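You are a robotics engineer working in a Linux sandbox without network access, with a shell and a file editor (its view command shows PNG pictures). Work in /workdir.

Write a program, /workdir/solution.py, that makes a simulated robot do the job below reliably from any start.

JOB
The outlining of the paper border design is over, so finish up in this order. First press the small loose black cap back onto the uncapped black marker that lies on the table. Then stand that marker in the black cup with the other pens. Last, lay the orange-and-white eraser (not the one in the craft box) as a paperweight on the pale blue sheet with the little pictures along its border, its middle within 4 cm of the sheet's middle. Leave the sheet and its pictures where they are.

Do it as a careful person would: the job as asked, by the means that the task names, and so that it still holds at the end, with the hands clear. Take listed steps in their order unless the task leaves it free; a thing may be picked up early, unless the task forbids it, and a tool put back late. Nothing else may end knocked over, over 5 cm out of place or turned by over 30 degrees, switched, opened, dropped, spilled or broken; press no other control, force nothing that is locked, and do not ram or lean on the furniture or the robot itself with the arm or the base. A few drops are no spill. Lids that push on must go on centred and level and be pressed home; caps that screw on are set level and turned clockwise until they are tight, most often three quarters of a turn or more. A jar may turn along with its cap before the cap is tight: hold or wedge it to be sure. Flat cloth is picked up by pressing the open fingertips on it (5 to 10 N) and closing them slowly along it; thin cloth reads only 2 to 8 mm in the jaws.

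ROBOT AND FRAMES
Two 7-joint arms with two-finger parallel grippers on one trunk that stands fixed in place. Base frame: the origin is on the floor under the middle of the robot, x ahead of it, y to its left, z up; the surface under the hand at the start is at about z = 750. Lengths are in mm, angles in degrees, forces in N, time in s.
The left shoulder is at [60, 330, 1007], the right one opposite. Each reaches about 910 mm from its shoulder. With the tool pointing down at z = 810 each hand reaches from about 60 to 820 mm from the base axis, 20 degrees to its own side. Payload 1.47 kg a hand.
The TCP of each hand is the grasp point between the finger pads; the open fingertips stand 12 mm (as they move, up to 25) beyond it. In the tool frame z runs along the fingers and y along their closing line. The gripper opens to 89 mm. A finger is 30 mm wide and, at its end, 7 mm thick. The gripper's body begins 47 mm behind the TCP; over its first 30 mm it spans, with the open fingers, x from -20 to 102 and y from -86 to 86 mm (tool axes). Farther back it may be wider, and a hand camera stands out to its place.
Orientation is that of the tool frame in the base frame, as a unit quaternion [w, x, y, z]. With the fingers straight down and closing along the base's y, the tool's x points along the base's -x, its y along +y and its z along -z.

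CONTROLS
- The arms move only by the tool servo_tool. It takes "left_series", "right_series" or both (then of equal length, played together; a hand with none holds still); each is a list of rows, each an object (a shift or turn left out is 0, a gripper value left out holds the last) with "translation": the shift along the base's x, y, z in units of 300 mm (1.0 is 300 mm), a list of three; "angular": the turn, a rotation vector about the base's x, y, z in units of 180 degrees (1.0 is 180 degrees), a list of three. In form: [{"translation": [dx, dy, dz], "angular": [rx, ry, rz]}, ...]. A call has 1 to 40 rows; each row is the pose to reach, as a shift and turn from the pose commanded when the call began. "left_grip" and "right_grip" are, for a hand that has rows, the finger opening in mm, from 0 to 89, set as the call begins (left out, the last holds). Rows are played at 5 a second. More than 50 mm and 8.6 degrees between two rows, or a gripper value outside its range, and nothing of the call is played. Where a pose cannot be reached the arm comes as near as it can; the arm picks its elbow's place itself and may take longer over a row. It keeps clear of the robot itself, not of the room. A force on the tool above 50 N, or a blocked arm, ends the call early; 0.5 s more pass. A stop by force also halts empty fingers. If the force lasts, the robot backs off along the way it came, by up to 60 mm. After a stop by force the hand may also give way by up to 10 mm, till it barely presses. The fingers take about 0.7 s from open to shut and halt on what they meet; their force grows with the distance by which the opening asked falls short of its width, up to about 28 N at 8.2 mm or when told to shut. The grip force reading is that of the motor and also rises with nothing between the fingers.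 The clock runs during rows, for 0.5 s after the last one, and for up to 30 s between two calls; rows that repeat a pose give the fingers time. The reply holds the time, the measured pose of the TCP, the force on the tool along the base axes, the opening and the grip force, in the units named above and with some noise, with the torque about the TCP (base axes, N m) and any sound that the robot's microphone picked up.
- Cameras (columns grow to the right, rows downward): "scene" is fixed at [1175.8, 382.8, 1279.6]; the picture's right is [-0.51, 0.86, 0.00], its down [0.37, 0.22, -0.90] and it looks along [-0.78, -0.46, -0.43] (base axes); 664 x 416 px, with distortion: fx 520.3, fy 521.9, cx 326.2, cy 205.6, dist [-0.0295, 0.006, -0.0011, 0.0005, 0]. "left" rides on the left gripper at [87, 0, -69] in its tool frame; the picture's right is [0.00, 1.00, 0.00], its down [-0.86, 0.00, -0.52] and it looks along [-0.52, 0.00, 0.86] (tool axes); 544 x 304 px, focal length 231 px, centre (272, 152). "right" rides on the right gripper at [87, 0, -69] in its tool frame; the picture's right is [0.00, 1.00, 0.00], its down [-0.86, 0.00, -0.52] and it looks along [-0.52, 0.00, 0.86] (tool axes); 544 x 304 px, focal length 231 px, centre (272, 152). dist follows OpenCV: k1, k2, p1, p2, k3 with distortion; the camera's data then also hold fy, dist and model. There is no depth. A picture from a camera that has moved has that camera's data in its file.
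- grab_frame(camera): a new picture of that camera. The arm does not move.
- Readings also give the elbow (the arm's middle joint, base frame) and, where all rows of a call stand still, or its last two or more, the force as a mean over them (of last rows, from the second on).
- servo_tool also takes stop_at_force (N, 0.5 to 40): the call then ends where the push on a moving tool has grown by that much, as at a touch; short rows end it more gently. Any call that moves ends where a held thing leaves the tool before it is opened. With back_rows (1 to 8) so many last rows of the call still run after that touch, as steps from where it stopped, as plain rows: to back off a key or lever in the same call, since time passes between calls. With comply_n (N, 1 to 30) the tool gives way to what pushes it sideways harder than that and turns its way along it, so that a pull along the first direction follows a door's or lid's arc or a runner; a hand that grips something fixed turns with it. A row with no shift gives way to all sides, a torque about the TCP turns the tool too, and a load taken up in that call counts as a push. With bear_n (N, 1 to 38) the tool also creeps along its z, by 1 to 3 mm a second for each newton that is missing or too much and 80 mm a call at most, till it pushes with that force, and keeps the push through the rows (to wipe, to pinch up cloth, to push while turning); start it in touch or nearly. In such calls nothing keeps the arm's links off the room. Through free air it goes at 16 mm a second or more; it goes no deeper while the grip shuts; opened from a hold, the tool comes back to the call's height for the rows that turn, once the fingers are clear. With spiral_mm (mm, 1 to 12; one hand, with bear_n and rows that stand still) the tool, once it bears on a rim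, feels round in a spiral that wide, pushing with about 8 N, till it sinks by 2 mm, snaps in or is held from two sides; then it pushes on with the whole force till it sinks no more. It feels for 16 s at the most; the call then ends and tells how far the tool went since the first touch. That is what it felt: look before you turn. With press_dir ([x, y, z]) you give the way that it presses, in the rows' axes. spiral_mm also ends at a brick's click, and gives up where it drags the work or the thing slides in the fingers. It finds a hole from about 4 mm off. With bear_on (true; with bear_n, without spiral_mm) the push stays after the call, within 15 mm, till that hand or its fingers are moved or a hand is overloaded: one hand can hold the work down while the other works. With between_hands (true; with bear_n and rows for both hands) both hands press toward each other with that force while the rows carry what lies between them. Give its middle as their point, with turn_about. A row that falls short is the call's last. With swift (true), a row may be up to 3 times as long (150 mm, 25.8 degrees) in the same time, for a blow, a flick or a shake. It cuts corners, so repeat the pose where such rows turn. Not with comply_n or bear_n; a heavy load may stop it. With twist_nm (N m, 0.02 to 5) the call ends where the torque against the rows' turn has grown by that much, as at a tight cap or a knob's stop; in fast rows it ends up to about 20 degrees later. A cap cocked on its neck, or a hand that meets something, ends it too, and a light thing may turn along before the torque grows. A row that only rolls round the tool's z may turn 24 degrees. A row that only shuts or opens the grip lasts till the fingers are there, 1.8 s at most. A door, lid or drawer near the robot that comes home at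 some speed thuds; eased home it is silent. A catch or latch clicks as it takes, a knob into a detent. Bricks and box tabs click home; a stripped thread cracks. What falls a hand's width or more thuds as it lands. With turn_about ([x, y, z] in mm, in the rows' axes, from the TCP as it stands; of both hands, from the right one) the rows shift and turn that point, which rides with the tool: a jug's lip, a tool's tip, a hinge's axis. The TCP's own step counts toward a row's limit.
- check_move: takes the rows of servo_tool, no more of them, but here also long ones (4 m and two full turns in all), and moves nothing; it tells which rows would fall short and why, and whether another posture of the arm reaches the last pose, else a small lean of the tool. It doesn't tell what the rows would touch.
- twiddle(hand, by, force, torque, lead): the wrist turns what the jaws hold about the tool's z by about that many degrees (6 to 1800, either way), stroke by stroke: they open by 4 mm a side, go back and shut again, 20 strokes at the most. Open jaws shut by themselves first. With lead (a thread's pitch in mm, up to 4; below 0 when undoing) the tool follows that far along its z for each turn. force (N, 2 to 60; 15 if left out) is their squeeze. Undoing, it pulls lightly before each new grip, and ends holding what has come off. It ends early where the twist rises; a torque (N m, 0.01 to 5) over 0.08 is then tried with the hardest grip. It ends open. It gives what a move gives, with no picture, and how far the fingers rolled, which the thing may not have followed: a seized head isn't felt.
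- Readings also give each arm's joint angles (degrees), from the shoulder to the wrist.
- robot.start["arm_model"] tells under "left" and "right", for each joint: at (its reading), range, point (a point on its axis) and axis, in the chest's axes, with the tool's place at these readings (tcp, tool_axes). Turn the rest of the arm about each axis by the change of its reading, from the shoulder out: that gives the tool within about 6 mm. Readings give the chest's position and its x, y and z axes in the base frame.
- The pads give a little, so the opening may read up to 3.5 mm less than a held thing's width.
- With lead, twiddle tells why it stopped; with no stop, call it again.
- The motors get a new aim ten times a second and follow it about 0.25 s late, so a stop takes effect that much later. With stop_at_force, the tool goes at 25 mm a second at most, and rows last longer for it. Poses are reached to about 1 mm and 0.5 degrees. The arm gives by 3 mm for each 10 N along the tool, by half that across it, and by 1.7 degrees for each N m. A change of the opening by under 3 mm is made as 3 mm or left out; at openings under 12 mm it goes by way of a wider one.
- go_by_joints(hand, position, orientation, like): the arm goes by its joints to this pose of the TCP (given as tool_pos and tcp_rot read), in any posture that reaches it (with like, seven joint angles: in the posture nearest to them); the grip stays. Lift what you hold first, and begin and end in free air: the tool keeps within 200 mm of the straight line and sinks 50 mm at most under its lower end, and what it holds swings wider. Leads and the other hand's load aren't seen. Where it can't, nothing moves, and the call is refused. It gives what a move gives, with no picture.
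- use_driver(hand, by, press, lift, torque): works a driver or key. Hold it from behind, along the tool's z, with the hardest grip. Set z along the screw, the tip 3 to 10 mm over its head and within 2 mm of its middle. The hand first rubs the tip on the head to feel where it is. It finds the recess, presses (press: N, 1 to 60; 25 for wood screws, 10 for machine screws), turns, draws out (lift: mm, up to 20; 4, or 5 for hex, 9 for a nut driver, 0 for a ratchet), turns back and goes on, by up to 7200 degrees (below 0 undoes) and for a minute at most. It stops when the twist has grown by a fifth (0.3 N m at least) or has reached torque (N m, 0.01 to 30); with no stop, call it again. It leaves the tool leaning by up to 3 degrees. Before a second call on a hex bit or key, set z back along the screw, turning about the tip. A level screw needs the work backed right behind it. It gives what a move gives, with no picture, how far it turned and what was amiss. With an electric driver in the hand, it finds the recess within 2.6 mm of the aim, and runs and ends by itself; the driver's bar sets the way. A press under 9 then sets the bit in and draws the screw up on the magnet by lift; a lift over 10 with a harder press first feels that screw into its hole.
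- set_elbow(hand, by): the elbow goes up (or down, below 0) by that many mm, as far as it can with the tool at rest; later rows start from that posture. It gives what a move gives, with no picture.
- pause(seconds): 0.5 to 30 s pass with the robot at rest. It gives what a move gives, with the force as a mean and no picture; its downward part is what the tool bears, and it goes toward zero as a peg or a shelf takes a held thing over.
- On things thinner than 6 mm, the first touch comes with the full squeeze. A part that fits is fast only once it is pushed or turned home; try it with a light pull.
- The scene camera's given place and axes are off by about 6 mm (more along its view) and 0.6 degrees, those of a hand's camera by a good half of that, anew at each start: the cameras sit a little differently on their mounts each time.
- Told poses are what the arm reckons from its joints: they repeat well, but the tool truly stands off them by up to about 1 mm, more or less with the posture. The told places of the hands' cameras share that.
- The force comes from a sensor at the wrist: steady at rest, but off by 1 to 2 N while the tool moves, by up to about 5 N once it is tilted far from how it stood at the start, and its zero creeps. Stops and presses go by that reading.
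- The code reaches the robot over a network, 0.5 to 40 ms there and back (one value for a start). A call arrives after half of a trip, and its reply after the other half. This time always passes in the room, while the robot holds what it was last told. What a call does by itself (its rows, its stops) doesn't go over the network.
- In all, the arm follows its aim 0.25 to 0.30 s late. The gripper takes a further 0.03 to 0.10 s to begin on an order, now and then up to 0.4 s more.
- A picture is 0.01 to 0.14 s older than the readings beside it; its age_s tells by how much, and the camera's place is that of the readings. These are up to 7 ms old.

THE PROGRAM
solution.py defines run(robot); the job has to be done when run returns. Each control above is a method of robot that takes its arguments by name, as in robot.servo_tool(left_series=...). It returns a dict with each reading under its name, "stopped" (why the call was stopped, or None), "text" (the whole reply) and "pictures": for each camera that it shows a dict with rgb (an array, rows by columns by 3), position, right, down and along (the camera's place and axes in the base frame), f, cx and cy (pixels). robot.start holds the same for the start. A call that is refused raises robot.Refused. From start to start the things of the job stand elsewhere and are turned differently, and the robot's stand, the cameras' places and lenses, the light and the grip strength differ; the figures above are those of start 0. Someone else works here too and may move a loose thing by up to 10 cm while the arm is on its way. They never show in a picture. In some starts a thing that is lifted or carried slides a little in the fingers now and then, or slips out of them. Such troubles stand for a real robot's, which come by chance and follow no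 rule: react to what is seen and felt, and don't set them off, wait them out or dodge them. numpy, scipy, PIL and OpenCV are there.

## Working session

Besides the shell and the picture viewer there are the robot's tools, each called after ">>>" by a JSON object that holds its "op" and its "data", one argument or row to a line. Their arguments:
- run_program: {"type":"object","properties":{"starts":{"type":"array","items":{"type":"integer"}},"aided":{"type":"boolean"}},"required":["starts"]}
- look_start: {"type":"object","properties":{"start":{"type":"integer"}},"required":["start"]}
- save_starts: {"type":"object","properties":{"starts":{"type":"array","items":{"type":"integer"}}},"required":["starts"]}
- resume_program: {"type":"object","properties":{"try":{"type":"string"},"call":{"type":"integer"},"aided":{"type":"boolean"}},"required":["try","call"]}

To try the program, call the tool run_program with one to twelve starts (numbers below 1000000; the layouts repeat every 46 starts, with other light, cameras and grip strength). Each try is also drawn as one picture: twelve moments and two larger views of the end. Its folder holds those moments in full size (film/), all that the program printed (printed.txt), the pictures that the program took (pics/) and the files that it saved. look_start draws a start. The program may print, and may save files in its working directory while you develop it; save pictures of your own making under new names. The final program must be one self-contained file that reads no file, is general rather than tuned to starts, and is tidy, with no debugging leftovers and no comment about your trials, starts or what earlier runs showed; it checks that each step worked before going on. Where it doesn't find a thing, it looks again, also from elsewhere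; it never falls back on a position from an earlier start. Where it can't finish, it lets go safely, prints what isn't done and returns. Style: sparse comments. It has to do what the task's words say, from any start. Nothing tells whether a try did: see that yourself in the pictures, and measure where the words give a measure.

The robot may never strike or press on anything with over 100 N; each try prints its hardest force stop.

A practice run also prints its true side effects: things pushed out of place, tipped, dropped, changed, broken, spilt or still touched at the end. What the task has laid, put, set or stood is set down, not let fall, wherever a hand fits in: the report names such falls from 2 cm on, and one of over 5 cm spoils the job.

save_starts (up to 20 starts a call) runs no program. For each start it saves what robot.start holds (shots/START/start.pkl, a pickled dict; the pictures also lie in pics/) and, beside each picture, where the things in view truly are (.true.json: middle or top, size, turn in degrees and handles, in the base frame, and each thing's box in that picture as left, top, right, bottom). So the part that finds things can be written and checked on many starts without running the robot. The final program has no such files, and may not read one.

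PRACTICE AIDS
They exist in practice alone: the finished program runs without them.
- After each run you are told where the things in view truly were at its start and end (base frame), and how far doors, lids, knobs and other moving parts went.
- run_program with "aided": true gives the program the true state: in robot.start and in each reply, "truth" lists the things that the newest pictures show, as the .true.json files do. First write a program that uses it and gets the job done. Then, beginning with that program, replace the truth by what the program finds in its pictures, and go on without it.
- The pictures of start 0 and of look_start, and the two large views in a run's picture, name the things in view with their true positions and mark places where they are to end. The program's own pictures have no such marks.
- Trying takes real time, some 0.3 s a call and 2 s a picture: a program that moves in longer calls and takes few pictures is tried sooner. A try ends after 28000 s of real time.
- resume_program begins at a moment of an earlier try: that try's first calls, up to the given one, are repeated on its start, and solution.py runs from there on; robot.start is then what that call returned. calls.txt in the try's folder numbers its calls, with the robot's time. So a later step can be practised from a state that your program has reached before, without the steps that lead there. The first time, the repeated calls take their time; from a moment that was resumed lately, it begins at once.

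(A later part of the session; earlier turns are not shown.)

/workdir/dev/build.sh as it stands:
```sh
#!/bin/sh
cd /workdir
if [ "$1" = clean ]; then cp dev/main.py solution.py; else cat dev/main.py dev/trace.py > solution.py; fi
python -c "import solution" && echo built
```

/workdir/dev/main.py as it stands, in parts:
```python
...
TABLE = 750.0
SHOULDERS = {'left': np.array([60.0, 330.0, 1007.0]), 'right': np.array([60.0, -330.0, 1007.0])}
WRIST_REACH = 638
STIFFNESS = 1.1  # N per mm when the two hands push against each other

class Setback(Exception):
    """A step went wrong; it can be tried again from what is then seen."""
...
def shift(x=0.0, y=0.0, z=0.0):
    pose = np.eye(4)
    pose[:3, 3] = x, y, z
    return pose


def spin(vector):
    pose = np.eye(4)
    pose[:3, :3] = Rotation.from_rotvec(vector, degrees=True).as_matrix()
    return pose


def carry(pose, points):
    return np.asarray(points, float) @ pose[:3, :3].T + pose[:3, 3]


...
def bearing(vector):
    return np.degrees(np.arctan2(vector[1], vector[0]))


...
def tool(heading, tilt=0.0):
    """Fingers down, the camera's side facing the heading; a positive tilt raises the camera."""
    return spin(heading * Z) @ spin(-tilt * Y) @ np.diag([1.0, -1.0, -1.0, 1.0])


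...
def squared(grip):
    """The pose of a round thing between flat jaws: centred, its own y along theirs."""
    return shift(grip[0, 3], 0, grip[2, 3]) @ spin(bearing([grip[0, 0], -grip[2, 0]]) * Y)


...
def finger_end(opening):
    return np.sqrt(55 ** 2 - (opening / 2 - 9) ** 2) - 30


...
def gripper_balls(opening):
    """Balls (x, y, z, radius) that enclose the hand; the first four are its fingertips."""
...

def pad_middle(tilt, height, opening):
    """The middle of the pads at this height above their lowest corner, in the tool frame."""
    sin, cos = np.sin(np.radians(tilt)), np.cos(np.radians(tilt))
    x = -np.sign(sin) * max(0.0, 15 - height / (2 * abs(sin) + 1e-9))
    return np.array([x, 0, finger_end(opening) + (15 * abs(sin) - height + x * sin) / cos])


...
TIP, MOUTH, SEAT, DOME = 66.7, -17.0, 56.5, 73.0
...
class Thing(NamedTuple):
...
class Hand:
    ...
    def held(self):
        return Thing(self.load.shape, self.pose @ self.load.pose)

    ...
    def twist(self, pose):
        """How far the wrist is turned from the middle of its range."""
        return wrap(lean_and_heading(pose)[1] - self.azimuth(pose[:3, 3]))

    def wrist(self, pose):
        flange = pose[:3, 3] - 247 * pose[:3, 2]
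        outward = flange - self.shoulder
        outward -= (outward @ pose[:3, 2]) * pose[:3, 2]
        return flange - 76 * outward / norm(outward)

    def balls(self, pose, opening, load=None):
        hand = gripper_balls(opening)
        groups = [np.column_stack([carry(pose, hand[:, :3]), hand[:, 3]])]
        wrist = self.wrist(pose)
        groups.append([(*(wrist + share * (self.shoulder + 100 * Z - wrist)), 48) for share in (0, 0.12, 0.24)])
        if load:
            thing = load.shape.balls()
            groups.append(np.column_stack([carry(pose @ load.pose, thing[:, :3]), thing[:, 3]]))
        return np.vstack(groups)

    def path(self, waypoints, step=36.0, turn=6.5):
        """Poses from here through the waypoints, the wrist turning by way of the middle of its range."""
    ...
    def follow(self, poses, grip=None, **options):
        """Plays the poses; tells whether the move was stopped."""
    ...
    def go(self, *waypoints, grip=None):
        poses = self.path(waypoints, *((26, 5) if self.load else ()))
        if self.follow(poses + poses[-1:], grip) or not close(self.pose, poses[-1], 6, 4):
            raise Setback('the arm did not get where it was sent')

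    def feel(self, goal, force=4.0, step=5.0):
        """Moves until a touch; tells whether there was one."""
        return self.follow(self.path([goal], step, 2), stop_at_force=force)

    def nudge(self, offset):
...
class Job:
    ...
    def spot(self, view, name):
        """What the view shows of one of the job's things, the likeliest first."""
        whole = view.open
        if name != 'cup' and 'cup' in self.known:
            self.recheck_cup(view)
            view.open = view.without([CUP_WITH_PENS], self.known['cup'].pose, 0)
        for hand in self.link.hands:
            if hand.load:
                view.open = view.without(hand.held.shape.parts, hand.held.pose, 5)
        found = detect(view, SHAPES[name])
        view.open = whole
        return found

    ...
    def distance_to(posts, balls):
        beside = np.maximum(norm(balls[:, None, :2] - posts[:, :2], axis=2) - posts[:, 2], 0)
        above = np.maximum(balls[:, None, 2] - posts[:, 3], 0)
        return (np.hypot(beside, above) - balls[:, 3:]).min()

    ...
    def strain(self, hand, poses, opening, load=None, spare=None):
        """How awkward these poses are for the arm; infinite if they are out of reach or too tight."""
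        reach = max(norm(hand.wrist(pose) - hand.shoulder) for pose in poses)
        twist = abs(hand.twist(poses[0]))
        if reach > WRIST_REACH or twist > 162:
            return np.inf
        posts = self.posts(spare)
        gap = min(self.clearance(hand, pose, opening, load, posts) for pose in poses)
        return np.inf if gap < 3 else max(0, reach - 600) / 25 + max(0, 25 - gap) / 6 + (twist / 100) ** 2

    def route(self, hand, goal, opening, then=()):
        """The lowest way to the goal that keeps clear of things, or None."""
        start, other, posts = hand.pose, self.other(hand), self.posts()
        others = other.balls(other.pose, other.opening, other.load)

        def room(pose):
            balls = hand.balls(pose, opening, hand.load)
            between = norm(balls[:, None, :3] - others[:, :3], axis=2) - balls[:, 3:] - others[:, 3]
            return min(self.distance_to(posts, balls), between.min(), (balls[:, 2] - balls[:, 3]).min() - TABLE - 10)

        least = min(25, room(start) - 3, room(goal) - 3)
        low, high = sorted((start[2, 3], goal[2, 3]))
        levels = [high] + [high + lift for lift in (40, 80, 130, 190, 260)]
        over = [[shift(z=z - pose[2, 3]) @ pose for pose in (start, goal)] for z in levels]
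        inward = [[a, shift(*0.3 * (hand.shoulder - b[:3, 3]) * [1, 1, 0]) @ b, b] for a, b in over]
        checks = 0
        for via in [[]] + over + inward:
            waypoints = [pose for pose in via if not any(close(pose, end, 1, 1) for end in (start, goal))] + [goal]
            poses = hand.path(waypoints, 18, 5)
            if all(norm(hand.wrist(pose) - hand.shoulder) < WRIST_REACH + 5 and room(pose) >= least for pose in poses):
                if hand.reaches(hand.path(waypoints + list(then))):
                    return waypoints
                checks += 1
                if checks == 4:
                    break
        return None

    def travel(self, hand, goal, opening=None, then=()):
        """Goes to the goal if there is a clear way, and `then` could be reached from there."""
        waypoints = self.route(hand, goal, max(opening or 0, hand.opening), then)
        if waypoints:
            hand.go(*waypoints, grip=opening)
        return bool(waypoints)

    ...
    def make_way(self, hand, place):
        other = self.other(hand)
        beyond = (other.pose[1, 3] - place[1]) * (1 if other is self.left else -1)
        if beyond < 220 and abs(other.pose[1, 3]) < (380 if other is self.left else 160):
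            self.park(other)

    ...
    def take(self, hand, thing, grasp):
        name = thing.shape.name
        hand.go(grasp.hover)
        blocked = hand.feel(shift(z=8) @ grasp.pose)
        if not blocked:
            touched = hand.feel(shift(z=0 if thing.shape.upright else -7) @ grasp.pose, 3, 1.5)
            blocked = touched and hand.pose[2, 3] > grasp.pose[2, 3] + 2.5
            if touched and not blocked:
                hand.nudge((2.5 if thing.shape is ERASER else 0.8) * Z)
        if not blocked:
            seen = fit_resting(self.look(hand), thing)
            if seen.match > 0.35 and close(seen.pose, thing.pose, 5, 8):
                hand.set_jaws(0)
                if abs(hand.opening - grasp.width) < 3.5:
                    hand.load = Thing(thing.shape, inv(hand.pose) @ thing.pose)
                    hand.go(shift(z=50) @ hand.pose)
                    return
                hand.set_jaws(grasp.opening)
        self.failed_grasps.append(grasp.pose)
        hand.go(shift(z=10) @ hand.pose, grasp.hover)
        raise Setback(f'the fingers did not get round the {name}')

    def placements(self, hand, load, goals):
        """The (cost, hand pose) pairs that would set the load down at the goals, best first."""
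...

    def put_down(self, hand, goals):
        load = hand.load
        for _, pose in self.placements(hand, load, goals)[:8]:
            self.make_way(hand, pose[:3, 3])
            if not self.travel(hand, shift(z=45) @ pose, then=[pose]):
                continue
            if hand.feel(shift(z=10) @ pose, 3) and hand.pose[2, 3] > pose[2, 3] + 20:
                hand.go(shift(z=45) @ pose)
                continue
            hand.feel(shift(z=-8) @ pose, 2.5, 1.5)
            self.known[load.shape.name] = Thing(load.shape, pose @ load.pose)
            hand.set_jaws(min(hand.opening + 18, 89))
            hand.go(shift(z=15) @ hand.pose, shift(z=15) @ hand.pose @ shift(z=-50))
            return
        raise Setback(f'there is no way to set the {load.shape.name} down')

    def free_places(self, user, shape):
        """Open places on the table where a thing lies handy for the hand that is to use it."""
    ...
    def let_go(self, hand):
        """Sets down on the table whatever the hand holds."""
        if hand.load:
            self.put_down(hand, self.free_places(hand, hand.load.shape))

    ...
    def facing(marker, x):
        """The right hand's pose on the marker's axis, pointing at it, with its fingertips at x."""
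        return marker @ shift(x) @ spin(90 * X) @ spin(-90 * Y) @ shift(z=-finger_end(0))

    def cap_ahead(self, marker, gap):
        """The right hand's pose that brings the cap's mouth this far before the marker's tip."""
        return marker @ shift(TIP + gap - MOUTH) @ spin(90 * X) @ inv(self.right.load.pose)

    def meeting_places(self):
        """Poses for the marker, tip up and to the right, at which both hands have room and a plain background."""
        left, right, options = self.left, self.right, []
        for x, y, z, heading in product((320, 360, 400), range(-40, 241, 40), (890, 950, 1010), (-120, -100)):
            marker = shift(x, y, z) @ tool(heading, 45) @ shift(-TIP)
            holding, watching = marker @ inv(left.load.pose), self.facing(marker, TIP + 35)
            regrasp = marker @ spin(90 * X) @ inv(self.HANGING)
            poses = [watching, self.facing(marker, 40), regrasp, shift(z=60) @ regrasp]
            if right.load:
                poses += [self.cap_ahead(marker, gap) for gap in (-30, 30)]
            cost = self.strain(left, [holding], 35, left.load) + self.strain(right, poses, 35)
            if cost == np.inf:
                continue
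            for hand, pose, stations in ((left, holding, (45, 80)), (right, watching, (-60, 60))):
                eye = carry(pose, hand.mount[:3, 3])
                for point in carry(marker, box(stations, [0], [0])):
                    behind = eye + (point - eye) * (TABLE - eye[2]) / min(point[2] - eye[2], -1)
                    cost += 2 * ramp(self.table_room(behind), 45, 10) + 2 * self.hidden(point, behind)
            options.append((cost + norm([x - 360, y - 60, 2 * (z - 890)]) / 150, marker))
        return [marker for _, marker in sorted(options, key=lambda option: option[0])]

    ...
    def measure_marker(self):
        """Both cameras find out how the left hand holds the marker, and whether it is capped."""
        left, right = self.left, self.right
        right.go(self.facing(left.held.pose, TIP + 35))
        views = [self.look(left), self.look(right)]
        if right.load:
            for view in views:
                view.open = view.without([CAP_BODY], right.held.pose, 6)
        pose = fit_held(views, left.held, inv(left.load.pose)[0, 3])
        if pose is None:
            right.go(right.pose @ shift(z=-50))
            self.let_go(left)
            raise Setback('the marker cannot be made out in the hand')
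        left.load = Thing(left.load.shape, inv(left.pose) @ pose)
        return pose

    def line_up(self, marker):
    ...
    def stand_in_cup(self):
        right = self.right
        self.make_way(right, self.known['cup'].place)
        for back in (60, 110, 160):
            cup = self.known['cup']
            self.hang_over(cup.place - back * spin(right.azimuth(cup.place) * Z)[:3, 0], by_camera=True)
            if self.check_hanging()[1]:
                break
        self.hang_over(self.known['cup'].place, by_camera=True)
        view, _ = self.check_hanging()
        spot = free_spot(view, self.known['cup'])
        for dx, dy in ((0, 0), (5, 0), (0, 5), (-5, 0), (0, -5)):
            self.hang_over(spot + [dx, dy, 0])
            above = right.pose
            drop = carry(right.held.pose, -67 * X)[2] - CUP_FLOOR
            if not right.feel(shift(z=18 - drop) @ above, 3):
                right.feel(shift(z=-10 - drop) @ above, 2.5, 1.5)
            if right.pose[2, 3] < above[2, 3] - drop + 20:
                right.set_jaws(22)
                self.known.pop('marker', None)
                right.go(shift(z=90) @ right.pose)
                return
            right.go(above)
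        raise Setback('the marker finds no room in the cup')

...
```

View /workdir/pics/g.png

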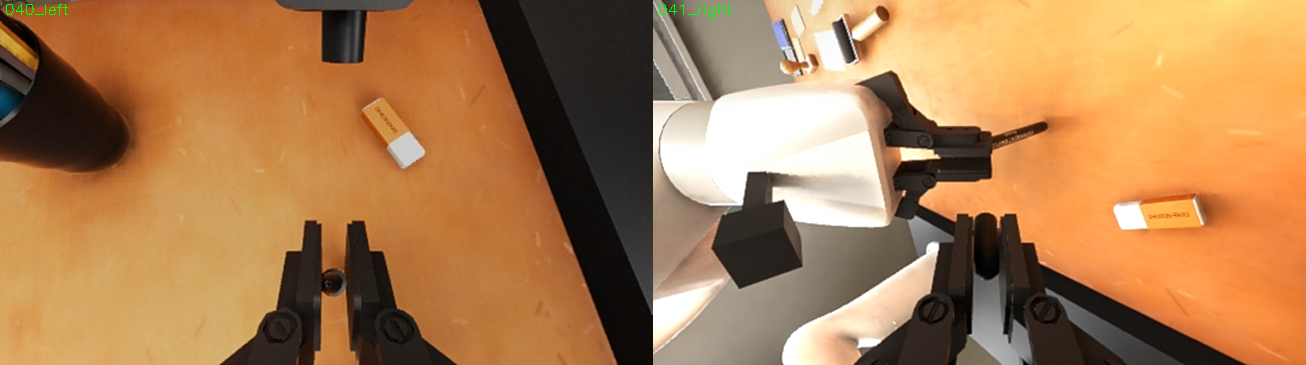

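```bash
cd /workdir && cat > dev/t1.py <<'E'
import sys; sys.path.insert(0,'dev')
from main import *
np.set_printoptions(suppress=True,precision=0,linewidth=200)
class H(Hand):
    def __init__(s,side): s.side=side; s.shoulder=SHOULDERS[side]
L,R=H('left'),H('right')
g=shift(12,0,0)@tool(0)@shift(*-pad_middle(0,4.7,11)); lp=squared(inv(g))
capl=squared(inv(shift(0,0,5)@tool(0)@shift(z=-14.6))@spin(-90*Y))
capy=squared(inv(tool(180)@spin(55*Y)@shift(*-pad_middle(55,5.4,12.5))))
def gap(pl,ol,pr,orr):
    a=gripper_balls(ol); b=gripper_balls(orr)
    d=norm(carry(pl,a[:,:3])[:,None]-carry(pr,b[:,:3]),axis=2)-a[:,3:]-b[:,3]
    return d.min()
for along in (12,4,20):
 for ang in (-30,-20,-10,0,10,20):
    l=lp@shift(12)@spin(ang*Y)@shift(-along)
    m=np.eye(4); hold=m@inv(l)
    print(along,ang,np.array([gap(hold,11,Job.facing(m,TIP+35),34),gap(hold,11,m@shift(SEAT)@spin(90*X)@inv(capl),34),gap(hold,11,m@shift(SEAT)@spin(90*X)@inv(capy),34),gap(hold,11,Job.facing(m,DOME),0),gap(hold,34,m@spin(90*X)@inv(Job.HANGING),34)]))
E
python dev/t1.py
```

```text
12 -30 [76. 28. 18. 46. 37.]
12 -20 [75. 27. 18. 45. 36.]
12 -10 [60. 27. 17. 45. 35.]
12 0 [37. 14. 13. 36. 17.]
12 10 [15. -3.  9. 15. -0.]
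12 20 [ -6. -14.   5.  -5. -13.]
4 -30 [84. 35. 25. 54. 44.]
4 -20 [82. 35. 25. 53. 43.]
4 -10 [64. 34. 25. 53. 38.]
4 0 [43. 15. 21. 39. 19.]
4 10 [21. -3. 15. 18.  0.]
4 20 [  1. -19.   9.  -4. -16.]
20 -30 [68. 20. 12. 38. 30.]
20 -20 [67. 20. 12. 37. 29.]
20 -10 [54. 20.  9. 37. 29.]
20 0 [32. 13.  5. 33. 16.]
20 10 [ 9. -0.  1. 14.  1.]
20 20 [-12. -17.  -2.  -5.  -8.]
```

```bash
cd /workdir && cat > dev/ed.py <<'E'
def edit(*pairs, path='/workdir/dev/main.py'):
    s = open(path).read()
    for a, b in pairs:
        assert s.count(a) == 1, (s.count(a), a[:80])
        s = s.replace(a, b)
    open(path, 'w').write(s)
E
python - <<'E'
import sys; sys.path.insert(0,'dev')
from ed import edit
edit(("WRIST_REACH = 638\n", "UPPER_ARM, FOREARM, WRIST_REACH = 298, 351, 638\n"),
("""    def balls(self, pose, opening, load=None):
        hand =""", """    def bend(self, pose):
        \"\"\"How far the tool points below the line of the forearm; near zero the wrist may turn over.\"\"\"
        out = self.wrist(pose) - self.shoulder
        corner = (FOREARM ** 2 + out @ out - UPPER_ARM ** 2) / (2 * FOREARM * norm(out))
        slope = np.degrees(np.arcsin(out[2] / norm(out)) - np.arccos(min(corner, 1))) - 13
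        return np.degrees(np.arcsin(pose[:3, 2] @ tool(bearing(out), slope)[:3, 2]))

    def balls(self, pose, opening, load=None):
        hand ="""),
("""        twist = abs(hand.twist(poses[0]))
        if reach > WRIST_REACH or twist > 162:
            return np.inf
""", """        twist, bend = abs(hand.twist(poses[0])), min(map(hand.bend, poses))
        if reach > WRIST_REACH or twist > 162 or bend < 3:
            return np.inf
"""),
("""        return np.inf if gap < 3 else max(0, reach - 600) / 25 + max(0, 25 - gap) / 6 + (twist / 100) ** 2
""", """        if gap < 3:
            return np.inf
        return max(0, reach - 600) / 25 + max(0, 25 - gap) / 6 + max(0, 16 - bend) / 4 + (twist / 100) ** 2
"""),
("""            between = norm(balls[:, None, :3] - others[:, :3], axis=2) - balls[:, 3:] - others[:, 3]
            return min(self.distance_to(posts, balls), between.min(), (balls[:, 2] - balls[:, 3]).min() - TABLE - 10)

        least = min(25, room(start) - 3, room(goal) - 3)
""", """            height = (balls[:, 2] - balls[:, 3]).min() - TABLE
            return min(self.distance_to(posts, balls), gap_between(balls, others), height - 10)

        def passable(pose):
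            return (norm(hand.wrist(pose) - hand.shoulder) < WRIST_REACH + 5 and room(pose) >= least
                    and hand.bend(pose) > min(0, hand.bend(start) - 3))

        least = min(25, room(start) - 3, room(goal) - 3)
"""),
("""            poses = hand.path(waypoints, 18, 5)
            if all(norm(hand.wrist(pose) - hand.shoulder) < WRIST_REACH + 5 and room(pose) >= least for pose in poses):
""", """            if all(map(passable, hand.path(waypoints, 18, 5))):
"""),
("""def pad_middle(tilt""", """def gap_between(balls, others):
    return (norm(balls[:, None, :3] - others[:, :3], axis=2) - balls[:, 3:] - others[:, 3]).min()


def pad_middle(tilt"""),
("""    def feel(self, goal, force=4.0, step=5.0):
        \"\"\"Moves until a touch; tells whether there was one.\"\"\"
        return self.follow(self.path([goal], step, 2), stop_at_force=force)
""", """    def feel(self, *waypoints, force=3.0, step=5.0):
        \"\"\"Moves until a touch; tells whether there was one.\"\"\"
        return self.follow(self.path(waypoints, step, 2), stop_at_force=force)
"""),
("hand.feel(shift(z=8) @ grasp.pose)", "hand.feel(shift(z=8) @ grasp.pose, force=4)"),
("@ grasp.pose, 3, 1.5)", "@ grasp.pose, step=1.5)"),
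("""    def put_down(self, hand, goals):
        load = hand.load
        for _, pose in self.placements(hand, load, goals)[:8]:
            self.make_way(hand, pose[:3, 3])
            if not self.travel(hand, shift(z=45) @ pose, then=[pose]):
                continue
            if hand.feel(shift(z=10) @ pose, 3) and hand.pose[2, 3] > pose[2, 3] + 20:
                hand.go(shift(z=45) @ pose)
                continue
            hand.feel(shift(z=-8) @ pose, 2.5, 1.5)
""", """    def put_down(self, hand, goals, load=None):
        \"\"\"Sets the load down; with `load` given, the table turns it in the jaws until it lies like that.\"\"\"
        load = load or hand.load
        for _, pose in self.placements(hand, load, goals)[:8]:
            ends = load.shape.balls()[[0, -1], :3]
            sag = max(carry(pose @ load.pose, ends) - carry(pose @ hand.load.pose, ends), key=lambda end: end[2])
            first, second = (shift(*sag * [a, a, b] + 10 * Z) @ pose for a, b in ((1.4, 1), (0.4, 0.7)))
            self.make_way(hand, pose[:3, 3])
            if not self.travel(hand, shift(z=35) @ first, then=[pose]):
                continue
            if hand.feel(first) and hand.pose[2, 3] > first[2, 3] + 10:
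                hand.go(shift(z=35) @ first)
                continue
            if sag[2] > 5:
                hand.feel(second, shift(z=3) @ pose, force=15)
            hand.feel(shift(z=-8) @ pose, force=2.5, step=1.5)
"""),
("""        if hand.load:
            self.put_down(hand, self.free_places(hand, hand.load.shape))
""", """        if not hand.load:
            return
        load, pads = hand.load, (finger_end(11) - 5) * Z
        if load.shape.name == 'marker':
            pinch = carry(inv(load.pose), pads)[0]
            load = Thing(load.shape, shift(*pads) @ tool(180 * (load.pose[0, 0] < 0)) @ shift(-pinch))
        self.put_down(hand, self.free_places(hand, load.shape), load)
"""),
("""    def meeting_places(self):
""", """    def capping_strain(self, marker):
        \"\"\"How awkward it is for the two arms to work on the marker in this pose.\"\"\"
        left, right = self.left, self.right
        holding, regrasp = marker @ inv(left.load.pose), marker @ spin(90 * X) @ inv(self.HANGING)
        poses = [self.facing(marker, TIP + 35), self.facing(marker, DOME - 10), regrasp, shift(z=60) @ regrasp]
        if right.load:
            poses += [self.cap_ahead(marker, gap) for gap in (-27, 30)]
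        if min(gap_between(left.balls(holding, 11), right.balls(pose, 34)) for pose in poses[:3] + poses[4:]) < 0:
            return np.inf
        return self.strain(left, [holding], 35, left.load) + self.strain(right, poses, 35)

    def meeting_places(self):
"""),
("""        for x, y, z, heading in product((320, 360, 400), range(-40, 241, 40), (890, 950, 1010), (-120, -100)):
            marker = shift(x, y, z) @ tool(heading, 45) @ shift(-TIP)
            holding, watching = marker @ inv(left.load.pose), self.facing(marker, TIP + 35)
            regrasp = marker @ spin(90 * X) @ inv(self.HANGING)
            poses = [watching, self.facing(marker, 40), regrasp, shift(z=60) @ regrasp]
            if right.load:
                poses += [self.cap_ahead(marker, gap) for gap in (-30, 30)]
            cost = self.strain(left, [holding], 35, left.load) + self.strain(right, poses, 35)
            if cost == np.inf:
                continue
""", """        for x, y, z, heading, tilt in product((330, 400), range(0, 241, 60), (920, 970, 1020), (-115, -95), (60, 72)):
            marker = shift(x, y, z) @ tool(heading, tilt) @ shift(-TIP)
            holding, watching = marker @ inv(left.load.pose), self.facing(marker, TIP + 35)
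            cost = self.capping_strain(marker)
            if cost == np.inf:
                continue
"""),
("""        if pose is None:
            right.go(right.pose @ shift(z=-50))
            self.let_go(left)
            raise Setback('the marker cannot be made out in the hand')
        left.load = Thing(left.load.shape, inv(left.pose) @ pose)
        return pose
""", """        left.load = Thing(left.load.shape, left.load.pose @ spin(60 * Y) if pose is None else inv(left.pose) @ pose)
        if not -24 < left.load.pose[0, 3] < 0 or self.capping_strain(left.held.pose) == np.inf:
            right.go(right.pose @ shift(z=-50))
            self.let_go(left)
            raise Setback('the marker has shifted too far in the fingers')
        return left.held.pose
"""),
("@ above, 3):", "@ above):"), ("@ above, 2.5, 1.5)", "@ above, force=2.5, step=1.5)"),
)
E
cat > dev/t1.py <<'E'
import sys; sys.path.insert(0,'dev')
from main import *
np.set_printoptions(suppress=True,precision=1,linewidth=200)
g=shift(12,0,0)@tool(0)@shift(*-pad_middle(0,4.7,11)); lp=inv(g); print(lp, squared(lp), sep='\n')
print(shift(0,0,finger_end(11)-5)@tool(180*(lp[0,0]<0))@shift(-12))
class H(Hand):
    def __init__(s,side): s.side=side; s.shoulder=SHOULDERS[side]
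print(H('left').bend(shift(398,230,784)@tool(0)), H('right').bend(shift(400,50,786)@tool(48,20)))
for a in (45,-45): print((squared(lp)@spin(a*Y))[:3,0])
E
python dev/t1.py
```

```text
[[  1.    0.    0.  -12. ]
 [ -0.   -1.   -0.   -0. ]
 [ -0.   -0.   -1.   20.2]
 [  0.    0.    0.    1. ]]
[[  1.    0.    0.  -12. ]
 [  0.    1.    0.    0. ]
 [  0.    0.    1.   20.2]
 [  0.    0.    0.    1. ]]
[[  1.    0.    0.  -12. ]
 [  0.   -1.    0.    0. ]
 [  0.    0.   -1.   19.9]
 [  0.    0.    0.    1. ]]
26.843108959357696 4.608967780507671
[ 0.7  0.  -0.7]
[0.7 0.  0.7]
```

```bash
cd /workdir && python - <<'E'
import sys; sys.path.insert(0,'dev')
from ed import edit
edit(("""            pose = goal @ inv(load.pose)
            poses = [pose, shift(z=45)""", """            pose = min((goal @ spin(roll * X) @ inv(load.pose) for roll in (0, 180)), key=lambda pose: round(pose[2, 2], 1))
            poses = [pose, shift(z=45)"""),
("""        for _ in range(30):
            try:
""", """        setbacks = Counter()
        while max(setbacks.values(), default=0) < 7 and setbacks.total() < 30:
            try:
"""),
("""                print(f'Trying again: {setback}.')
""", """                setbacks[str(setback)] += 1
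                print(f'Trying again: {setback}.')
"""),
("from dataclasses import", "from collections import Counter\nfrom dataclasses import"),
)
E
dev/build.sh
cat > dev/tr.sh <<'E'
#!/bin/sh
# short trace: dev/tr.sh RUN [from] [to]
d=$(ls -d /workdir/runs/$1* | tail -1)
awk -v a=${2:-0} -v b=${3:-9999} '$1+0>=a && $1+0<=b' $d/trace.txt | grep -v "${SKIP:-  q \|nudge}" | cut -c1-${W:-170}
E
chmod +x dev/tr.sh
```

```text
built
```

>>> {"op": "run_program", "data": {
  "starts": [0,1,2]
}}

```text
start 0: the program ran to its end; ended at 278 s after 217 calls; force stops 0; side effects: none; picture: runs/015_start0/film.png
truly, at the start (base frame, mm): permanent marker middle [387.0, 230.0, 756.0], turned 90.0 degrees; pen cup middle [589.0, -91.0, 796.0], turned -167.0 degrees; eraser middle [335.0, -53.0, 756.0], turned 114.0 degrees; border sheet middle [787.0, -106.0, 750.0], its own corners [[904.0, -238.0, 750.0], [886.0, 41.0, 750.0], [670.0, 26.0, 750.0], [688.0, -252.0, 750.0]], 100% lying open; ballpoint pen cap middle [557.0, -115.0, 876.0], turned -129.0 degrees; gel pen cap middle [570.0, -127.0, 882.0], turned -85.0 degrees; felt pen cap middle [590.0, -132.0, 888.0], turned -37.0 degrees; felt pen cap middle [608.0, -128.0, 894.0], turned 12.0 degrees; permanent marker cap middle [400.0, 50.0, 767.0], turned 90.0 degrees; pencil middle [555.0, -97.0, 840.0], turned -177.0 degrees; felt pen cap middle [622.0, -114.0, 886.0], turned 63.0 degrees; highlighter cap middle [578.0, -79.0, 848.0], turned -17.0 degrees; whiteboard marker cap middle [607.0, -88.0, 871.0], turned 132.0 degrees; rubber roller middle [534.0, 384.0, 762.0], turned 98.0 degrees; paint marker cap middle [597.0, -74.0, 864.0], turned -132.0 degrees; lamp cut-out middle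 [626.0, 224.0, 750.0], its own corners [[636.0, 197.0, 750.0], [639.0, 229.0, 750.0], [608.0, 236.0, 750.0], [621.0, 200.0, 750.0]], 100% lying open
truly, at the end (base frame, mm): permanent marker middle [381.0, 320.0, 755.0], turned 88.0 degrees; pen cup middle [589.0, -91.0, 796.0], turned -167.0 degrees; eraser middle [335.0, -53.0, 756.0], turned 114.0 degrees; border sheet middle [787.0, -106.0, 750.0], its own corners [[904.0, -238.0, 750.0], [886.0, 41.0, 750.0], [670.0, 26.0, 750.0], [688.0, -252.0, 750.0]], 100% lying open; roller drum middle [525.0, 450.0, 766.0], turned to 0.6 degrees (shut 0.0, open 360.0); rubber roller middle [534.0, 384.0, 762.0], turned 98.0 degrees; gel pen cap middle [570.0, -127.0, 882.0], turned -85.0 degrees; ballpoint pen cap middle [557.0, -115.0, 876.0], turned -129.0 degrees; felt pen cap middle [590.0, -132.0, 888.0], turned -37.0 degrees; felt pen cap middle [608.0, -128.0, 894.0], turned 12.0 degrees; pencil middle [555.0, -97.0, 840.0], turned -177.0 degrees; felt pen cap middle [622.0, -114.0, 886.0], turned 63.0 degrees; highlighter cap middle [578.0, -79.0, 848.0], turned -17.0 degrees; felt pen middle [589.0, -123.0, 827.0], turned -37.0 degrees; whiteboard marker cap middle [607.0, -88.0, 871.0], turned 132.0 degrees; paint marker cap middle [597.0, -74.0, 864.0], turned -132.0 degrees
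truly, parts that move: roller drum turns from 0 (shut) to 360 (open) degrees: 0.6 at the start, 0.6 to 0.6 on the way, 0.6 at the end; binder clip jaw turns from 0 (shut) to 35 (open) degrees: -0 at the start, -0 to -0 on the way, -0 at the end; binder clip jaw turns from 0 (shut) to 35 (open) degrees: -0 at the start, -0 to -0 on the way, -0 at the end; binder clip jaw turns from 0 (shut) to 35 (open) degrees: -0 at the start, -0 to -0 on the way, -0 at the end; binder clip jaw turns from 0 (shut) to 35 (open) degrees: -0 at the start, -0 to -0 on the way, -0 at the end; binder clip jaw turns from 0 (shut) to 35 (open) degrees: -0 at the start, -0 to -0 on the way, -0 at the end
Trying again: the cap slipped out of the fingers.
Trying again: the cap slipped out of the fingers.
Trying again: the cap slipped out of the fingers.
Trying again: the cap slipped out of the fingers.
Trying again: the cap had to be moved to a better place first.
Trying again: the cap had to be moved to a better place first.
Trying again: the cap had to be moved to a better place first.
Trying again: the cap had to be moved to a better place first.
Trying again: the cap had to be moved to a better place first.
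Trying again: the cap had to be moved to a better place first.
Trying again: the cap had to be moved to a better place first.
Stopping: too many setbacks.
Not done: cap the marker; stand the marker in the cup; lay the eraser on the sheet.
cpu 16 calls 217

start 1: the program ran to its end; ended at 197 s after 146 calls; force stops 0; side effects: none; picture: runs/015_start1/film.png
truly, at the start (base frame, mm): permanent marker middle [387.0, 280.0, 756.0], turned 90.0 degrees; pen cup middle [659.0, -108.0, 796.0], turned 166.0 degrees; eraser middle [509.0, 52.0, 756.0], turned 57.0 degrees; border sheet middle [787.0, -56.0, 750.0], its own corners [[904.0, -188.0, 750.0], [886.0, 91.0, 750.0], [670.0, 76.0, 750.0], [688.0, -202.0, 750.0]], 100% lying open; ballpoint pen cap middle [619.0, -115.0, 876.0], turned -156.0 degrees; gel pen cap middle [626.0, -132.0, 882.0], turned -112.0 degrees; permanent marker cap middle [400.0, 100.0, 767.0], turned 90.0 degrees; felt pen cap middle [642.0, -146.0, 888.0], turned -64.0 degrees; felt pen cap middle [655.0, -150.0, 894.0], turned -15.0 degrees; felt pen cap middle [665.0, -148.0, 886.0], turned 36.0 degrees; pencil middle [626.0, -98.0, 840.0], turned 156.0 degrees; whiteboard marker cap middle [676.0, -114.0, 871.0], turned 105.0 degrees; highlighter cap middle [654.0, -92.0, 848.0], turned -44.0 degrees; paint marker cap middle [673.0, -97.0, 864.0], turned -159.0 degrees; ballpoint pen middle [627.0, -113.0, 821.0], turned -156.0 degrees; gel pen middle [633.0, -127.0, 824.0], turned -112.0 degrees
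truly, at the end (base frame, mm): permanent marker middle [655.0, -112.0, 821.0], turned 18.0 degrees; pen cup middle [659.0, -108.0, 796.0], turned 166.0 degrees; eraser middle [381.0, 0.0, 756.0], turned 46.0 degrees; border sheet middle [787.0, -56.0, 750.0], its own corners [[904.0, -188.0, 750.0], [886.0, 91.0, 750.0], [670.0, 76.0, 750.0], [689.0, -202.0, 750.0]], 100% lying open; rubber roller middle [534.0, 434.0, 762.0], turned 98.0 degrees; roller drum middle [525.0, 500.0, 766.0], turned to 0.6 degrees (shut 0.0, open 360.0); gel pen cap middle [626.0, -132.0, 882.0], turned -112.0 degrees; felt pen cap middle [643.0, -146.0, 888.0], turned -64.0 degrees; ballpoint pen cap middle [619.0, -115.0, 876.0], turned -156.0 degrees; felt pen cap middle [655.0, -150.0, 894.0], turned -15.0 degrees; envelope cut-out middle [635.0, 354.0, 750.0], its own corners [[648.0, 327.0, 750.0], [655.0, 378.0, 751.0], [622.0, 383.0, 751.0], [615.0, 331.0, 750.0]], 100% lying open; camera cut-out middle [634.0, 465.0, 750.0], its own corners [[642.0, 443.0, 750.0], [651.0, 480.0, 751.0], [629.0, 486.0, 751.0], [620.0, 449.0, 750.0]], 100% lying open; plant cut-out middle [649.0, 415.0, 750.0], its own corners [[670.0, 416.0, 750.0], [666.0, 427.0, 750.0], [633.0, 423.0, 751.0], [641.0, 398.0, 750.0]], 100% lying open; lamp cut-out middle [626.0, 274.0, 750.0], its own corners [[636.0, 247.0, 750.0], [639.0, 279.0, 750.0], [608.0, 286.0, 750.0], [621.0, 250.0, 750.0]], 100% lying open; felt pen cap middle [666.0, -148.0, 886.0], turned 36.0 degrees; permanent marker cap middle [655.0, -112.0, 877.0], turned 63.0 degrees
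truly, parts that move: roller drum turns from 0 (shut) to 360 (open) degrees: 0.6 at the start, 0.6 to 0.6 on the way, 0.6 at the end; binder clip jaw turns from 0 (shut) to 35 (open) degrees: -0 at the start, -0 to -0 on the way, -0 at the end
Trying again: there is no way to set the eraser down.
Trying again: there is no way to set the eraser down.
Trying again: there is no way to set the eraser down.
Trying again: there is no way to set the eraser down.
Trying again: there is no way to set the eraser down.
Trying again: there is no way to set the eraser down.
Trying again: there is no way to set the eraser down.
Stopping: too many setbacks.
Not done: lay the eraser on the sheet.
cpu 12 calls 146

start 2: the program ran to its end; ended at 241 s after 179 calls; force stops 0; side effects: none; picture: runs/015_start2/film.png
truly, at the start (base frame, mm): permanent marker middle [387.0, 230.0, 756.0], turned 90.0 degrees; pen cup middle [563.0, 71.0, 796.0], turned -124.0 degrees; eraser middle [497.0, -73.0, 756.0], turned -90.0 degrees; border sheet middle [787.0, -106.0, 750.0], its own corners [[904.0, -238.0, 750.0], [886.0, 41.0, 750.0], [670.0, 26.0, 750.0], [688.0, -252.0, 750.0]], 100% lying open; paint marker cap middle [557.0, 88.0, 864.0], turned -89.0 degrees; ballpoint pen cap middle [556.0, 32.0, 876.0], turned -86.0 degrees; whiteboard marker cap middle [574.0, 85.0, 871.0], turned 175.0 degrees; highlighter cap middle [547.0, 72.0, 848.0], turned 26.0 degrees; gel pen cap middle [573.0, 32.0, 882.0], turned -42.0 degrees; felt pen cap middle [602.0, 57.0, 894.0], turned 55.0 degrees; felt pen cap middle [603.0, 76.0, 886.0], turned 106.0 degrees; felt pen cap middle [592.0, 41.0, 888.0], turned 6.0 degrees; pencil middle [543.0, 43.0, 840.0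], turned -134.0 degrees; permanent marker cap middle [400.0, 50.0, 767.0], turned 90.0 degrees; paint marker middle [557.0, 88.0, 815.0], turned -89.0 degrees; ballpoint pen middle [557.0, 40.0, 821.0], turned -86.0 degrees
truly, at the end (base frame, mm): permanent marker middle [565.0, 65.0, 821.0], turned 107.0 degrees; pen cup middle [563.0, 71.0, 796.0], turned -124.0 degrees; eraser middle [786.0, -99.0, 756.0], turned -162.0 degrees; border sheet middle [787.0, -106.0, 750.0], its own corners [[904.0, -238.0, 750.0], [885.0, 41.0, 750.0], [670.0, 26.0, 750.0], [688.0, -252.0, 750.0]], 100% lying open; roller drum middle [525.0, 450.0, 766.0], turned to 0.6 degrees (shut 0.0, open 360.0); rubber roller middle [534.0, 384.0, 762.0], turned 98.0 degrees; camera cut-out middle [634.0, 415.0, 750.0], its own corners [[642.0, 393.0, 750.0], [651.0, 430.0, 751.0], [629.0, 436.0, 751.0], [620.0, 399.0, 750.0]], 100% lying open; lined note slip middle [525.0, 605.0, 750.0], its own corners [[557.0, 538.0, 750.0], [568.0, 665.0, 750.0], [493.0, 672.0, 750.0], [482.0, 545.0, 750.0]], 100% lying open; plant cut-out middle [649.0, 365.0, 750.0], its own corners [[670.0, 366.0, 750.0], [666.0, 377.0, 750.0], [633.0, 373.0, 751.0], [641.0, 348.0, 750.0]], 100% lying open; envelope cut-out middle [635.0, 304.0, 750.0], its own corners [[648.0, 277.0, 750.0], [655.0, 328.0, 751.0], [622.0, 333.0, 751.0], [615.0, 281.0, 750.0]], 100% lying open; paper burnisher middle [615.0, 550.0, 753.0], turned 102.0 degrees; paint marker cap middle [557.0, 88.0, 864.0], turned -89.0 degrees; whiteboard marker cap middle [574.0, 85.0, 871.0], turned 175.0 degrees; lamp cut-out middle [626.0, 224.0, 750.0], its own corners [[636.0, 197.0, 750.0], [639.0, 229.0, 750.0], [608.0, 236.0, 750.0],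 [621.0, 200.0, 750.0]], 100% lying open; highlighter cap middle [547.0, 72.0, 848.0], turned 26.0 degrees; permanent marker cap middle [565.0, 66.0, 877.0], turned 61.0 degrees
truly, parts that move: roller drum turns from 0 (shut) to 360 (open) degrees: 0.6 at the start, 0.6 to 0.6 on the way, 0.6 at the end; box latch turns from 0 (shut) to 128 (open) degrees: 128 at the start, 128 to 128 on the way, 128 at the end; binder clip jaw turns from 0 (shut) to 35 (open) degrees: -0 at the start, -0 to -0 on the way, -0 at the end; binder clip jaw turns from 0 (shut) to 35 (open) degrees: -0 at the start, -0 to -0 on the way, -0 at the end; binder clip jaw turns from 0 (shut) to 35 (open) degrees: -0 at the start, -0 to -0 on the way, -0 at the end; binder clip jaw turns from 0 (shut) to 35 (open) degrees: -0 at the start, -0 to -0 on the way, -0 at the end
Trying again: the marker slipped out of the fingers.
Done.
cpu 17 calls 179
```

```bash
cd /workdir && dev/tr.sh 015_start0 20 125
```

```text
 20   travel right [[401.3  50.6 851.6] h48 l0] 34.5 ([[401.3  50.6 786.6] h48 l0]) = True
 21   spot view21 cap = (<STANDING_CAP [400.9  50.6 767. ] y0> <STANDING_CAP [400.9  50.6 767. ] y0> +1)
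 21 > take right <STANDING_CAP [400.9  50.6 767. ] y0> <G c0.0 [[400.9  50.6 786.6] h48 l0] w12.5>
 23   feel right [[400.9  50.6 794.6] h48 l0] = False
 24   feel right [[400.9  50.6 786.6] h48 l0] = False
 27 > meet 
 29   stopped: stopped in row 7 (right hand): the held thing left the tool; the commanded pose is now the measured one thud
 29 !! travel the cap slipped out of the fingers
 29 > locate right cap
 31   travel right [[410.9  57.1 904.7] h48 l10] 89 = True
 32   spot view32 cap = (<LYING_CAP [417.5 118.1 756.2] y142> <LYING_CAP [417.6 118.2 756.2] y141> +3)
 34   travel right [[374.3 152.  818.9] h-38 l55] 34.5 ([[409.8 124.2 777.4] h-38 l55]) = True
 35   spot view35 cap = (<LYING_CAP [416.8 116.8 756.2] y142> <LYING_CAP [416.8 116.8 756.2] y142> +4)
 35 > take right <LYING_CAP [416.8 116.8 756.2] y142> <G c5.9 [[409.  122.9 777.4] h-38 l55] w12.5>
 37   feel right [[409.  122.9 785.4] h-38 l55] = False
 38   feel right [[409.  122.9 770.4] h-38 l55] = True
 42 > meet 
 44   stopped: stopped in row 14 (right hand): the held thing left the tool; the commanded pose is now the measured one thud
 44 !! travel the cap slipped out of the fingers
 44 > locate right cap
 46   travel right [[426.3 123.9 893.9] h51 l10] 89 = True
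 47   spot view47 cap = (<LYING_CAP [503.   37.6 756.2] y138> <LYING_CAP [503.   37.6 756.2] y138> +4)
 49   travel right [[462.1  74.2 818.9] h-42 l55] 34.5 ([[495.7  44.2 777.4] h-42 l55]) = True
 50   spot view50 cap = (<LYING_CAP [502.   35.8 756.2] y139> <LYING_CAP [502.   35.8 756.2] y139> +2)
 50 > take right <LYING_CAP [502.   35.8 756.2] y139> <G c5.7 [[494.6  42.3 777.4] h-41 l55] w12.5>
 52   feel right [[494.6  42.3 785.4] h-41 l55] = False
 53   feel right [[494.6  42.3 770.4] h-41 l55] = True
 57 > meet 
 59   stopped: stopped in row 15 (right hand): the held thing left the tool; the commanded pose is now the measured one thud
 59 !! travel the cap slipped out of the fingers
 59 > locate right cap
 61   travel right [[508.   46.  893.8] h75 l10] 89 = True
 62   spot view62 cap = (<LYING_CAP [521.3 102.  756.2] y-53> <LYING_CAP [521.3 102.  756.2] y-53> +3)
 64   travel right [[521.3 102.  840.7] h127 l0] 34.5 ([[521.3 102.  775.7] h127 l0]) = True
 65   spot view65 cap = (<LYING_CAP [520.2 102.2 756.2] y-53> <LYING_CAP [520.1 102.1 756.2] y-54> +2)
 65 > take right <LYING_CAP [520.2 102.2 756.2] y-53> <G c1.7 [[520.2 102.2 775.7] h127 l0] w12.5>
 67   feel right [[520.2 102.2 783.7] h127 l0] = False
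 68   feel right [[520.2 102.2 768.7] h127 l0] = True
 72   stopped: stopped in row 3 (right hand): the held thing left the tool; the commanded pose is now the measured one None
 72 !! take the cap slipped out of the fingers
 72 > locate right cap
 74   travel right [[530.6 107.7 893.8] h43 l10] 89 = True
 75   spot view75 cap = (<LYING_CAP [569.4 138.  756.2] y-90> <LYING_CAP [569.4 138.  756.2] y-90>)
 77   travel right [[569.4 138.  840.7] h90 l0] 34.5 ([[569.4 138.  775.7] h90 l0]) = True
 78   spot view78 cap = (<LYING_CAP [568.7 138.6 756.2] y-90> <LYING_CAP [568.7 138.6 756.2] y-90> +2)
 78 > take right <LYING_CAP [568.7 138.6 756.2] y-90> <G c2.4 [[568.7 138.6 775.7] h90 l0] w12.5>
 80   feel right [[568.7 138.6 783.7] h90 l0] = False
 81   feel right [[568.7 138.6 768.7] h90 l0] = True
 85 > put_down right ((3.9 [[430.  120.  756.2] h111 l0]) (2.6 [[430.  120.  756.2] h141 l0]) +34)
 87   travel right [[430.3 119.5 820.4] h51 l0] = True
 88   feel right [[430.3 119.5 785.4] h51 l0] = False
 89   feel right [[430.3 119.5 767.4] h51 l0] = True
 91 > locate right cap
 93   travel right [[439.6 126.9 893.8] h51 l10] 89 = True
 94   spot view94 cap = (<LYING_CAP [431.2 118.8 756.2] y-128> <LYING_CAP [431.2 118.9 756.2] y-130> +1)
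 96   travel right [[431.2 118.8 840.7] h52 l0] 34.5 ([[431.2 118.8 775.7] h52 l0]) = True
 97   spot view97 cap = (<LYING_CAP [430.8 118.9 756.2] y-130> <LYING_CAP [430.8 119.  756.2] y-129> +1)
 97 > take right <LYING_CAP [430.8 118.9 756.2] y-130> <G c1.0 [[430.8 118.9 775.7] h50 l0] w12.5>
 99   feel right [[430.8 118.9 783.7] h50 l0] = False
100   feel right [[430.8 118.9 768.7] h50 l0] = True
104 > put_down right ((3.9 [[430.  120.  756.2] h111 l0]) (2.6 [[430.  120.  756.2] h141 l0]) +34)
106   travel right [[430.6 119.6 820.7] h51 l0] = True
107   feel right [[430.6 119.6 785.7] h51 l0] = False
108   feel right [[430.6 119.6 767.7] h51 l0] = True
110 > locate right cap
112   travel right [[439.7 126.9 893.9] h51 l10] 89 = True
113   spot view113 cap = (<LYING_CAP [431.3 119.9 756.2] y-129> <LYING_CAP [431.3 120.  756.2] y-128> +1)
115   travel right [[431.3 119.9 840.7] h51 l0] 34.5 ([[431.3 119.9 775.7] h51 l0]) = True
116   spot view116 cap = (<LYING_CAP [431.3 119.7 756.2] y-129> <LYING_CAP [431.2 119.7 756.2] y-129> +1)
116 > take right <LYING_CAP [431.3 119.7 756.2] y-129> <G c1.0 [[431.3 119.7 775.7] h51 l0] w12.5>
118   feel right [[431.3 119.7 783.7] h51 l0] = False
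119   feel right [[431.3 119.7 768.7] h51 l0] = True
123 > put_down right ((3.9 [[430.  120.  756.2] h111 l0]) (2.6 [[430.  120.  756.2] h141 l0]) +34)
125   travel right [[430.6 119.4 820.4] h51 l0] = True
```

```bash
cd /workdir && SKIP=nudge dev/tr.sh 015_start1 24 40;  SKIP=nudge dev/tr.sh 015_start1 62 200 | head -90
```

```text
 24       q right [ 51  29   1 110  -1  41   0] 
 24   feel right [[400.3 100.6 786.6] h52 l0] = False
 27 > meet 
 29       q right [ 52   9  -1 102  12  55  51] 
 29   travel right [[ 397.1  146.4 1023.9] h-5 l18] None = True
 31       q left [  21   16  -40  139   67   92 -157] 
 31   travel left [[403.1 215.6 874.3] h-95 l72] = True
 31 > measure_marker 
 34   fit_held (view33 view34) <BARE [402.3 200.5 856.8] y-95> ok d [-0.1 -0.3  0.4] [-0.  -0.1 -0.2] 0.50 0.92
 34 > put_cap_on [[402.5 200.2 856.5] h-95 l72]
 34 > line_up [[402.5 200.2 856.5] h-95 l72]
 37   fit_held (view37) <STANDING_CAP [400.4 171.2 947. ] y-94> ok d [-0.4 -0.5 -0.5] [0.  0.  0.3] 0.27 0.85
 38       q right [ 52  15   0 104  14  46  49] 
 39   fit_held (view39) <STANDING_CAP [400.2 172.4 942.9] y-94> ok d [ 0.  -0.5  0.4] [0.  0.  0.3] 0.27 0.92
 66 > measure_marker 
 69   fit_held (view68 view69) <CAPPED [402.3 200.2 856.3] y-95> ok d [ 1.3 -0.   0.4] [-0.   0.1  0. ] 0.57 0.82
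 69 > press_home [[402.2 199.3 857.5] h-95 l72]
 87   stopped: None snap
 93 > measure_marker 
 96   fit_held (view95 view96) <CAPPED [402.1 199.3 857.1] y-94> ok d [-1.   0.  -0.8] [ 0.   0.1 -0. ] 0.56 0.87
 96 > hand_over [[402.2 200.3 856.3] h-95 l72]
 97       q right [ 67  14  -8 115 -28  28  90] 
104       q right [ 66   9  -7 111 -24  37  85] 
104 > stand_in_cup 
106       q right [ 53 -10 -31 115  -8  49   5] 
106   travel right [[ 557.6 -148.1 1090.3] h20 l25] = True
107   spot view107 cup = (<CUP [ 659.8 -107.9  795. ] y0>)
107   fit_held (view107) <CAPPED [ 560.9 -146.8 1007. ] y175> ok d [0.2 0.  0.1] [-0.   0.2 -0.9] 0.64 0.87
109       q right [ 52   3 -33 102   4  50  -3] 
109   travel right [[ 613.8 -126.1 1090.2] h20 l25] = True
110   spot view110 cup = (<CUP [ 659.3 -107.6  795. ] y0> <CUP [ 659.3 -107.6  795. ] y0>)
110   fit_held (view110) <CAPPED [ 617.1 -124.3 1005. ] y-167> ok d [0.6 0.  0.2] [ 0.  -0.   0.2] 0.61 0.88
110   free_spot view110 <CUP [ 659.3 -107.6  795. ] y0> = [ 655.3 -112.1  795. ]
112       q right [ 49  13 -33  92  10  53  -6] 
112   travel right [[ 652.2 -113.4 1089.8] h20 l25] = True
113       q right [ 47  21 -29 109  21  29 -14] 
113   feel right [[ 652.  -113.2  922.8] h20 l25] = False
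114   feel right [[ 652.  -113.2  894.8] h20 l25] = True
116       q right [ 49  15 -32 104  14  39  -9] 
116 > marker_in_cup 
118       q right [ 48  18 -32  95  13  48  -8] 
118   travel right [[ 659.1 -110.2 1024. ] h20 l22] 89 = True
119   spot view119 marker = ()
119   spot view119 cap = ()
119 > locate right sheet
121       q right [ 41  32 -24  90  24  29 -15] 
121   travel right [[738.4 -74.3 973.8] h21 l34] 89 = True
122   spot view122 sheet = (<SHEET [787.6 -48.4 750. ] y4> <SHEET [790.2 -86.8 750. ] y4>)
122 > locate right eraser
124       q right [ 62  24 -24 103  13  46  -9] 
124   travel right [[517.2  58.6 896.4] h41 l10] 89 = True
125   spot view125 eraser = (<ERASER [509.7  53.  756. ] y56> <ERASER [510.1  53.5 756. ] y57>)
125 > park left
127       q left [  0 -28  -9 133  -5  75   5] 
127   travel left [[ 390.  400. 1030.] h12 l0] = True
129       q right [ 98  45 -53 104  -1  44  90] 
129   travel right [[482.9  71.  832.9] h-34 l35] 84 ([[509.1  53.4 777.8] h-34 l35]) = True
130   spot view130 eraser = (<ERASER [509.   51.7 756. ] y57>)
130 > take right <ERASER [509.   51.7 756. ] y57> <G c9.0 [[508.4  52.1 777.8] h-33 l35] w62>
132   feel right [[508.4  52.1 785.8] h-33 l35] = False
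133       q right [ 92  51 -48 105   1  35  89] 
133   feel right [[508.4  52.1 770.8] h-33 l35] = False
136 > put_down right ((0.0 [[787.6 -48.4 756. ] h21 l0]) (0.0 [[787.6 -48.4 756. ] h39 l0]) +98)
136   travel right [[787.2 -46.9 820.5] h-33 l35] = False
136 !! put_down there is no way to set the eraser down
136 > put_down right ((0.0 [[787.6 -48.4 756. ] h21 l0]) (0.0 [[787.6 -48.4 756. ] h39 l0]) +98)
136   travel right [[787.2 -46.9 820.5] h-33 l35] = False
136 !! put_down there is no way to set the eraser down
136 > put_down right ((0.0 [[787.6 -48.4 756. ] h21 l0]) (0.0 [[787.6 -48.4 756. ] h39 l0]) +98)
136   travel right [[787.2 -46.9 820.5] h-33 l35] = False
136 !! put_down there is no way to set the eraser down
136 > put_down right ((0.0 [[787.6 -48.4 756. ] h21 l0]) (0.0 [[787.6 -48.4 756. ] h39 l0]) +98)
136   travel right [[787.2 -46.9 820.5] h-33 l35] = False
136 !! put_down there is no way to set the eraser down
136 > put_down right ((0.0 [[787.6 -48.4 756. ] h21 l0]) (0.0 [[787.6 -48.4 756. ] h39 l0]) +98)
136   travel right [[787.2 -46.9 820.5] h-33 l35] = False
136 !! put_down there is no way to set the eraser down
136 > put_down right ((0.0 [[787.6 -48.4 756. ] h21 l0]) (0.0 [[787.6 -48.4 756. ] h39 l0]) +98)
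136   travel right [[787.2 -46.9 820.5] h-33 l35] = False
136 !! put_down there is no way to set the eraser down
136 > put_down right ((0.0 [[787.6 -48.4 756. ] h21 l0]) (0.0 [[787.6 -48.4 756. ] h39 l0]) +98)
136   travel right [[787.2 -46.9 820.5] h-33 l35] = False
136 !! put_down there is no way to set the eraser down
136 > park left
138   travel left [[ 390.  400. 1030.] h12 l0] = True
138 > put_down right ((3.1 [[380.   0. 756.] h-74 l0]) (1.8 [[380.   0. 756.] h-44 l0]) +34) <ERASER [-10.4   1.   16.6] y-90>
140       q right [120  37 -64 126  -3  45 105] 
140   travel right [[379.9   1.5 820.5] h-44 l35] = True
141   feel right [[379.9   1.5 785.5] h-44 l35] = False
142   feel right [[379.9   1.5 767.5] h-44 l35] = True
144 > park right
146       q right [ 144   47 -150  140   21   84  -23] 
146   travel right [[ 340. -300. 1030.] h6 l0] = True
```

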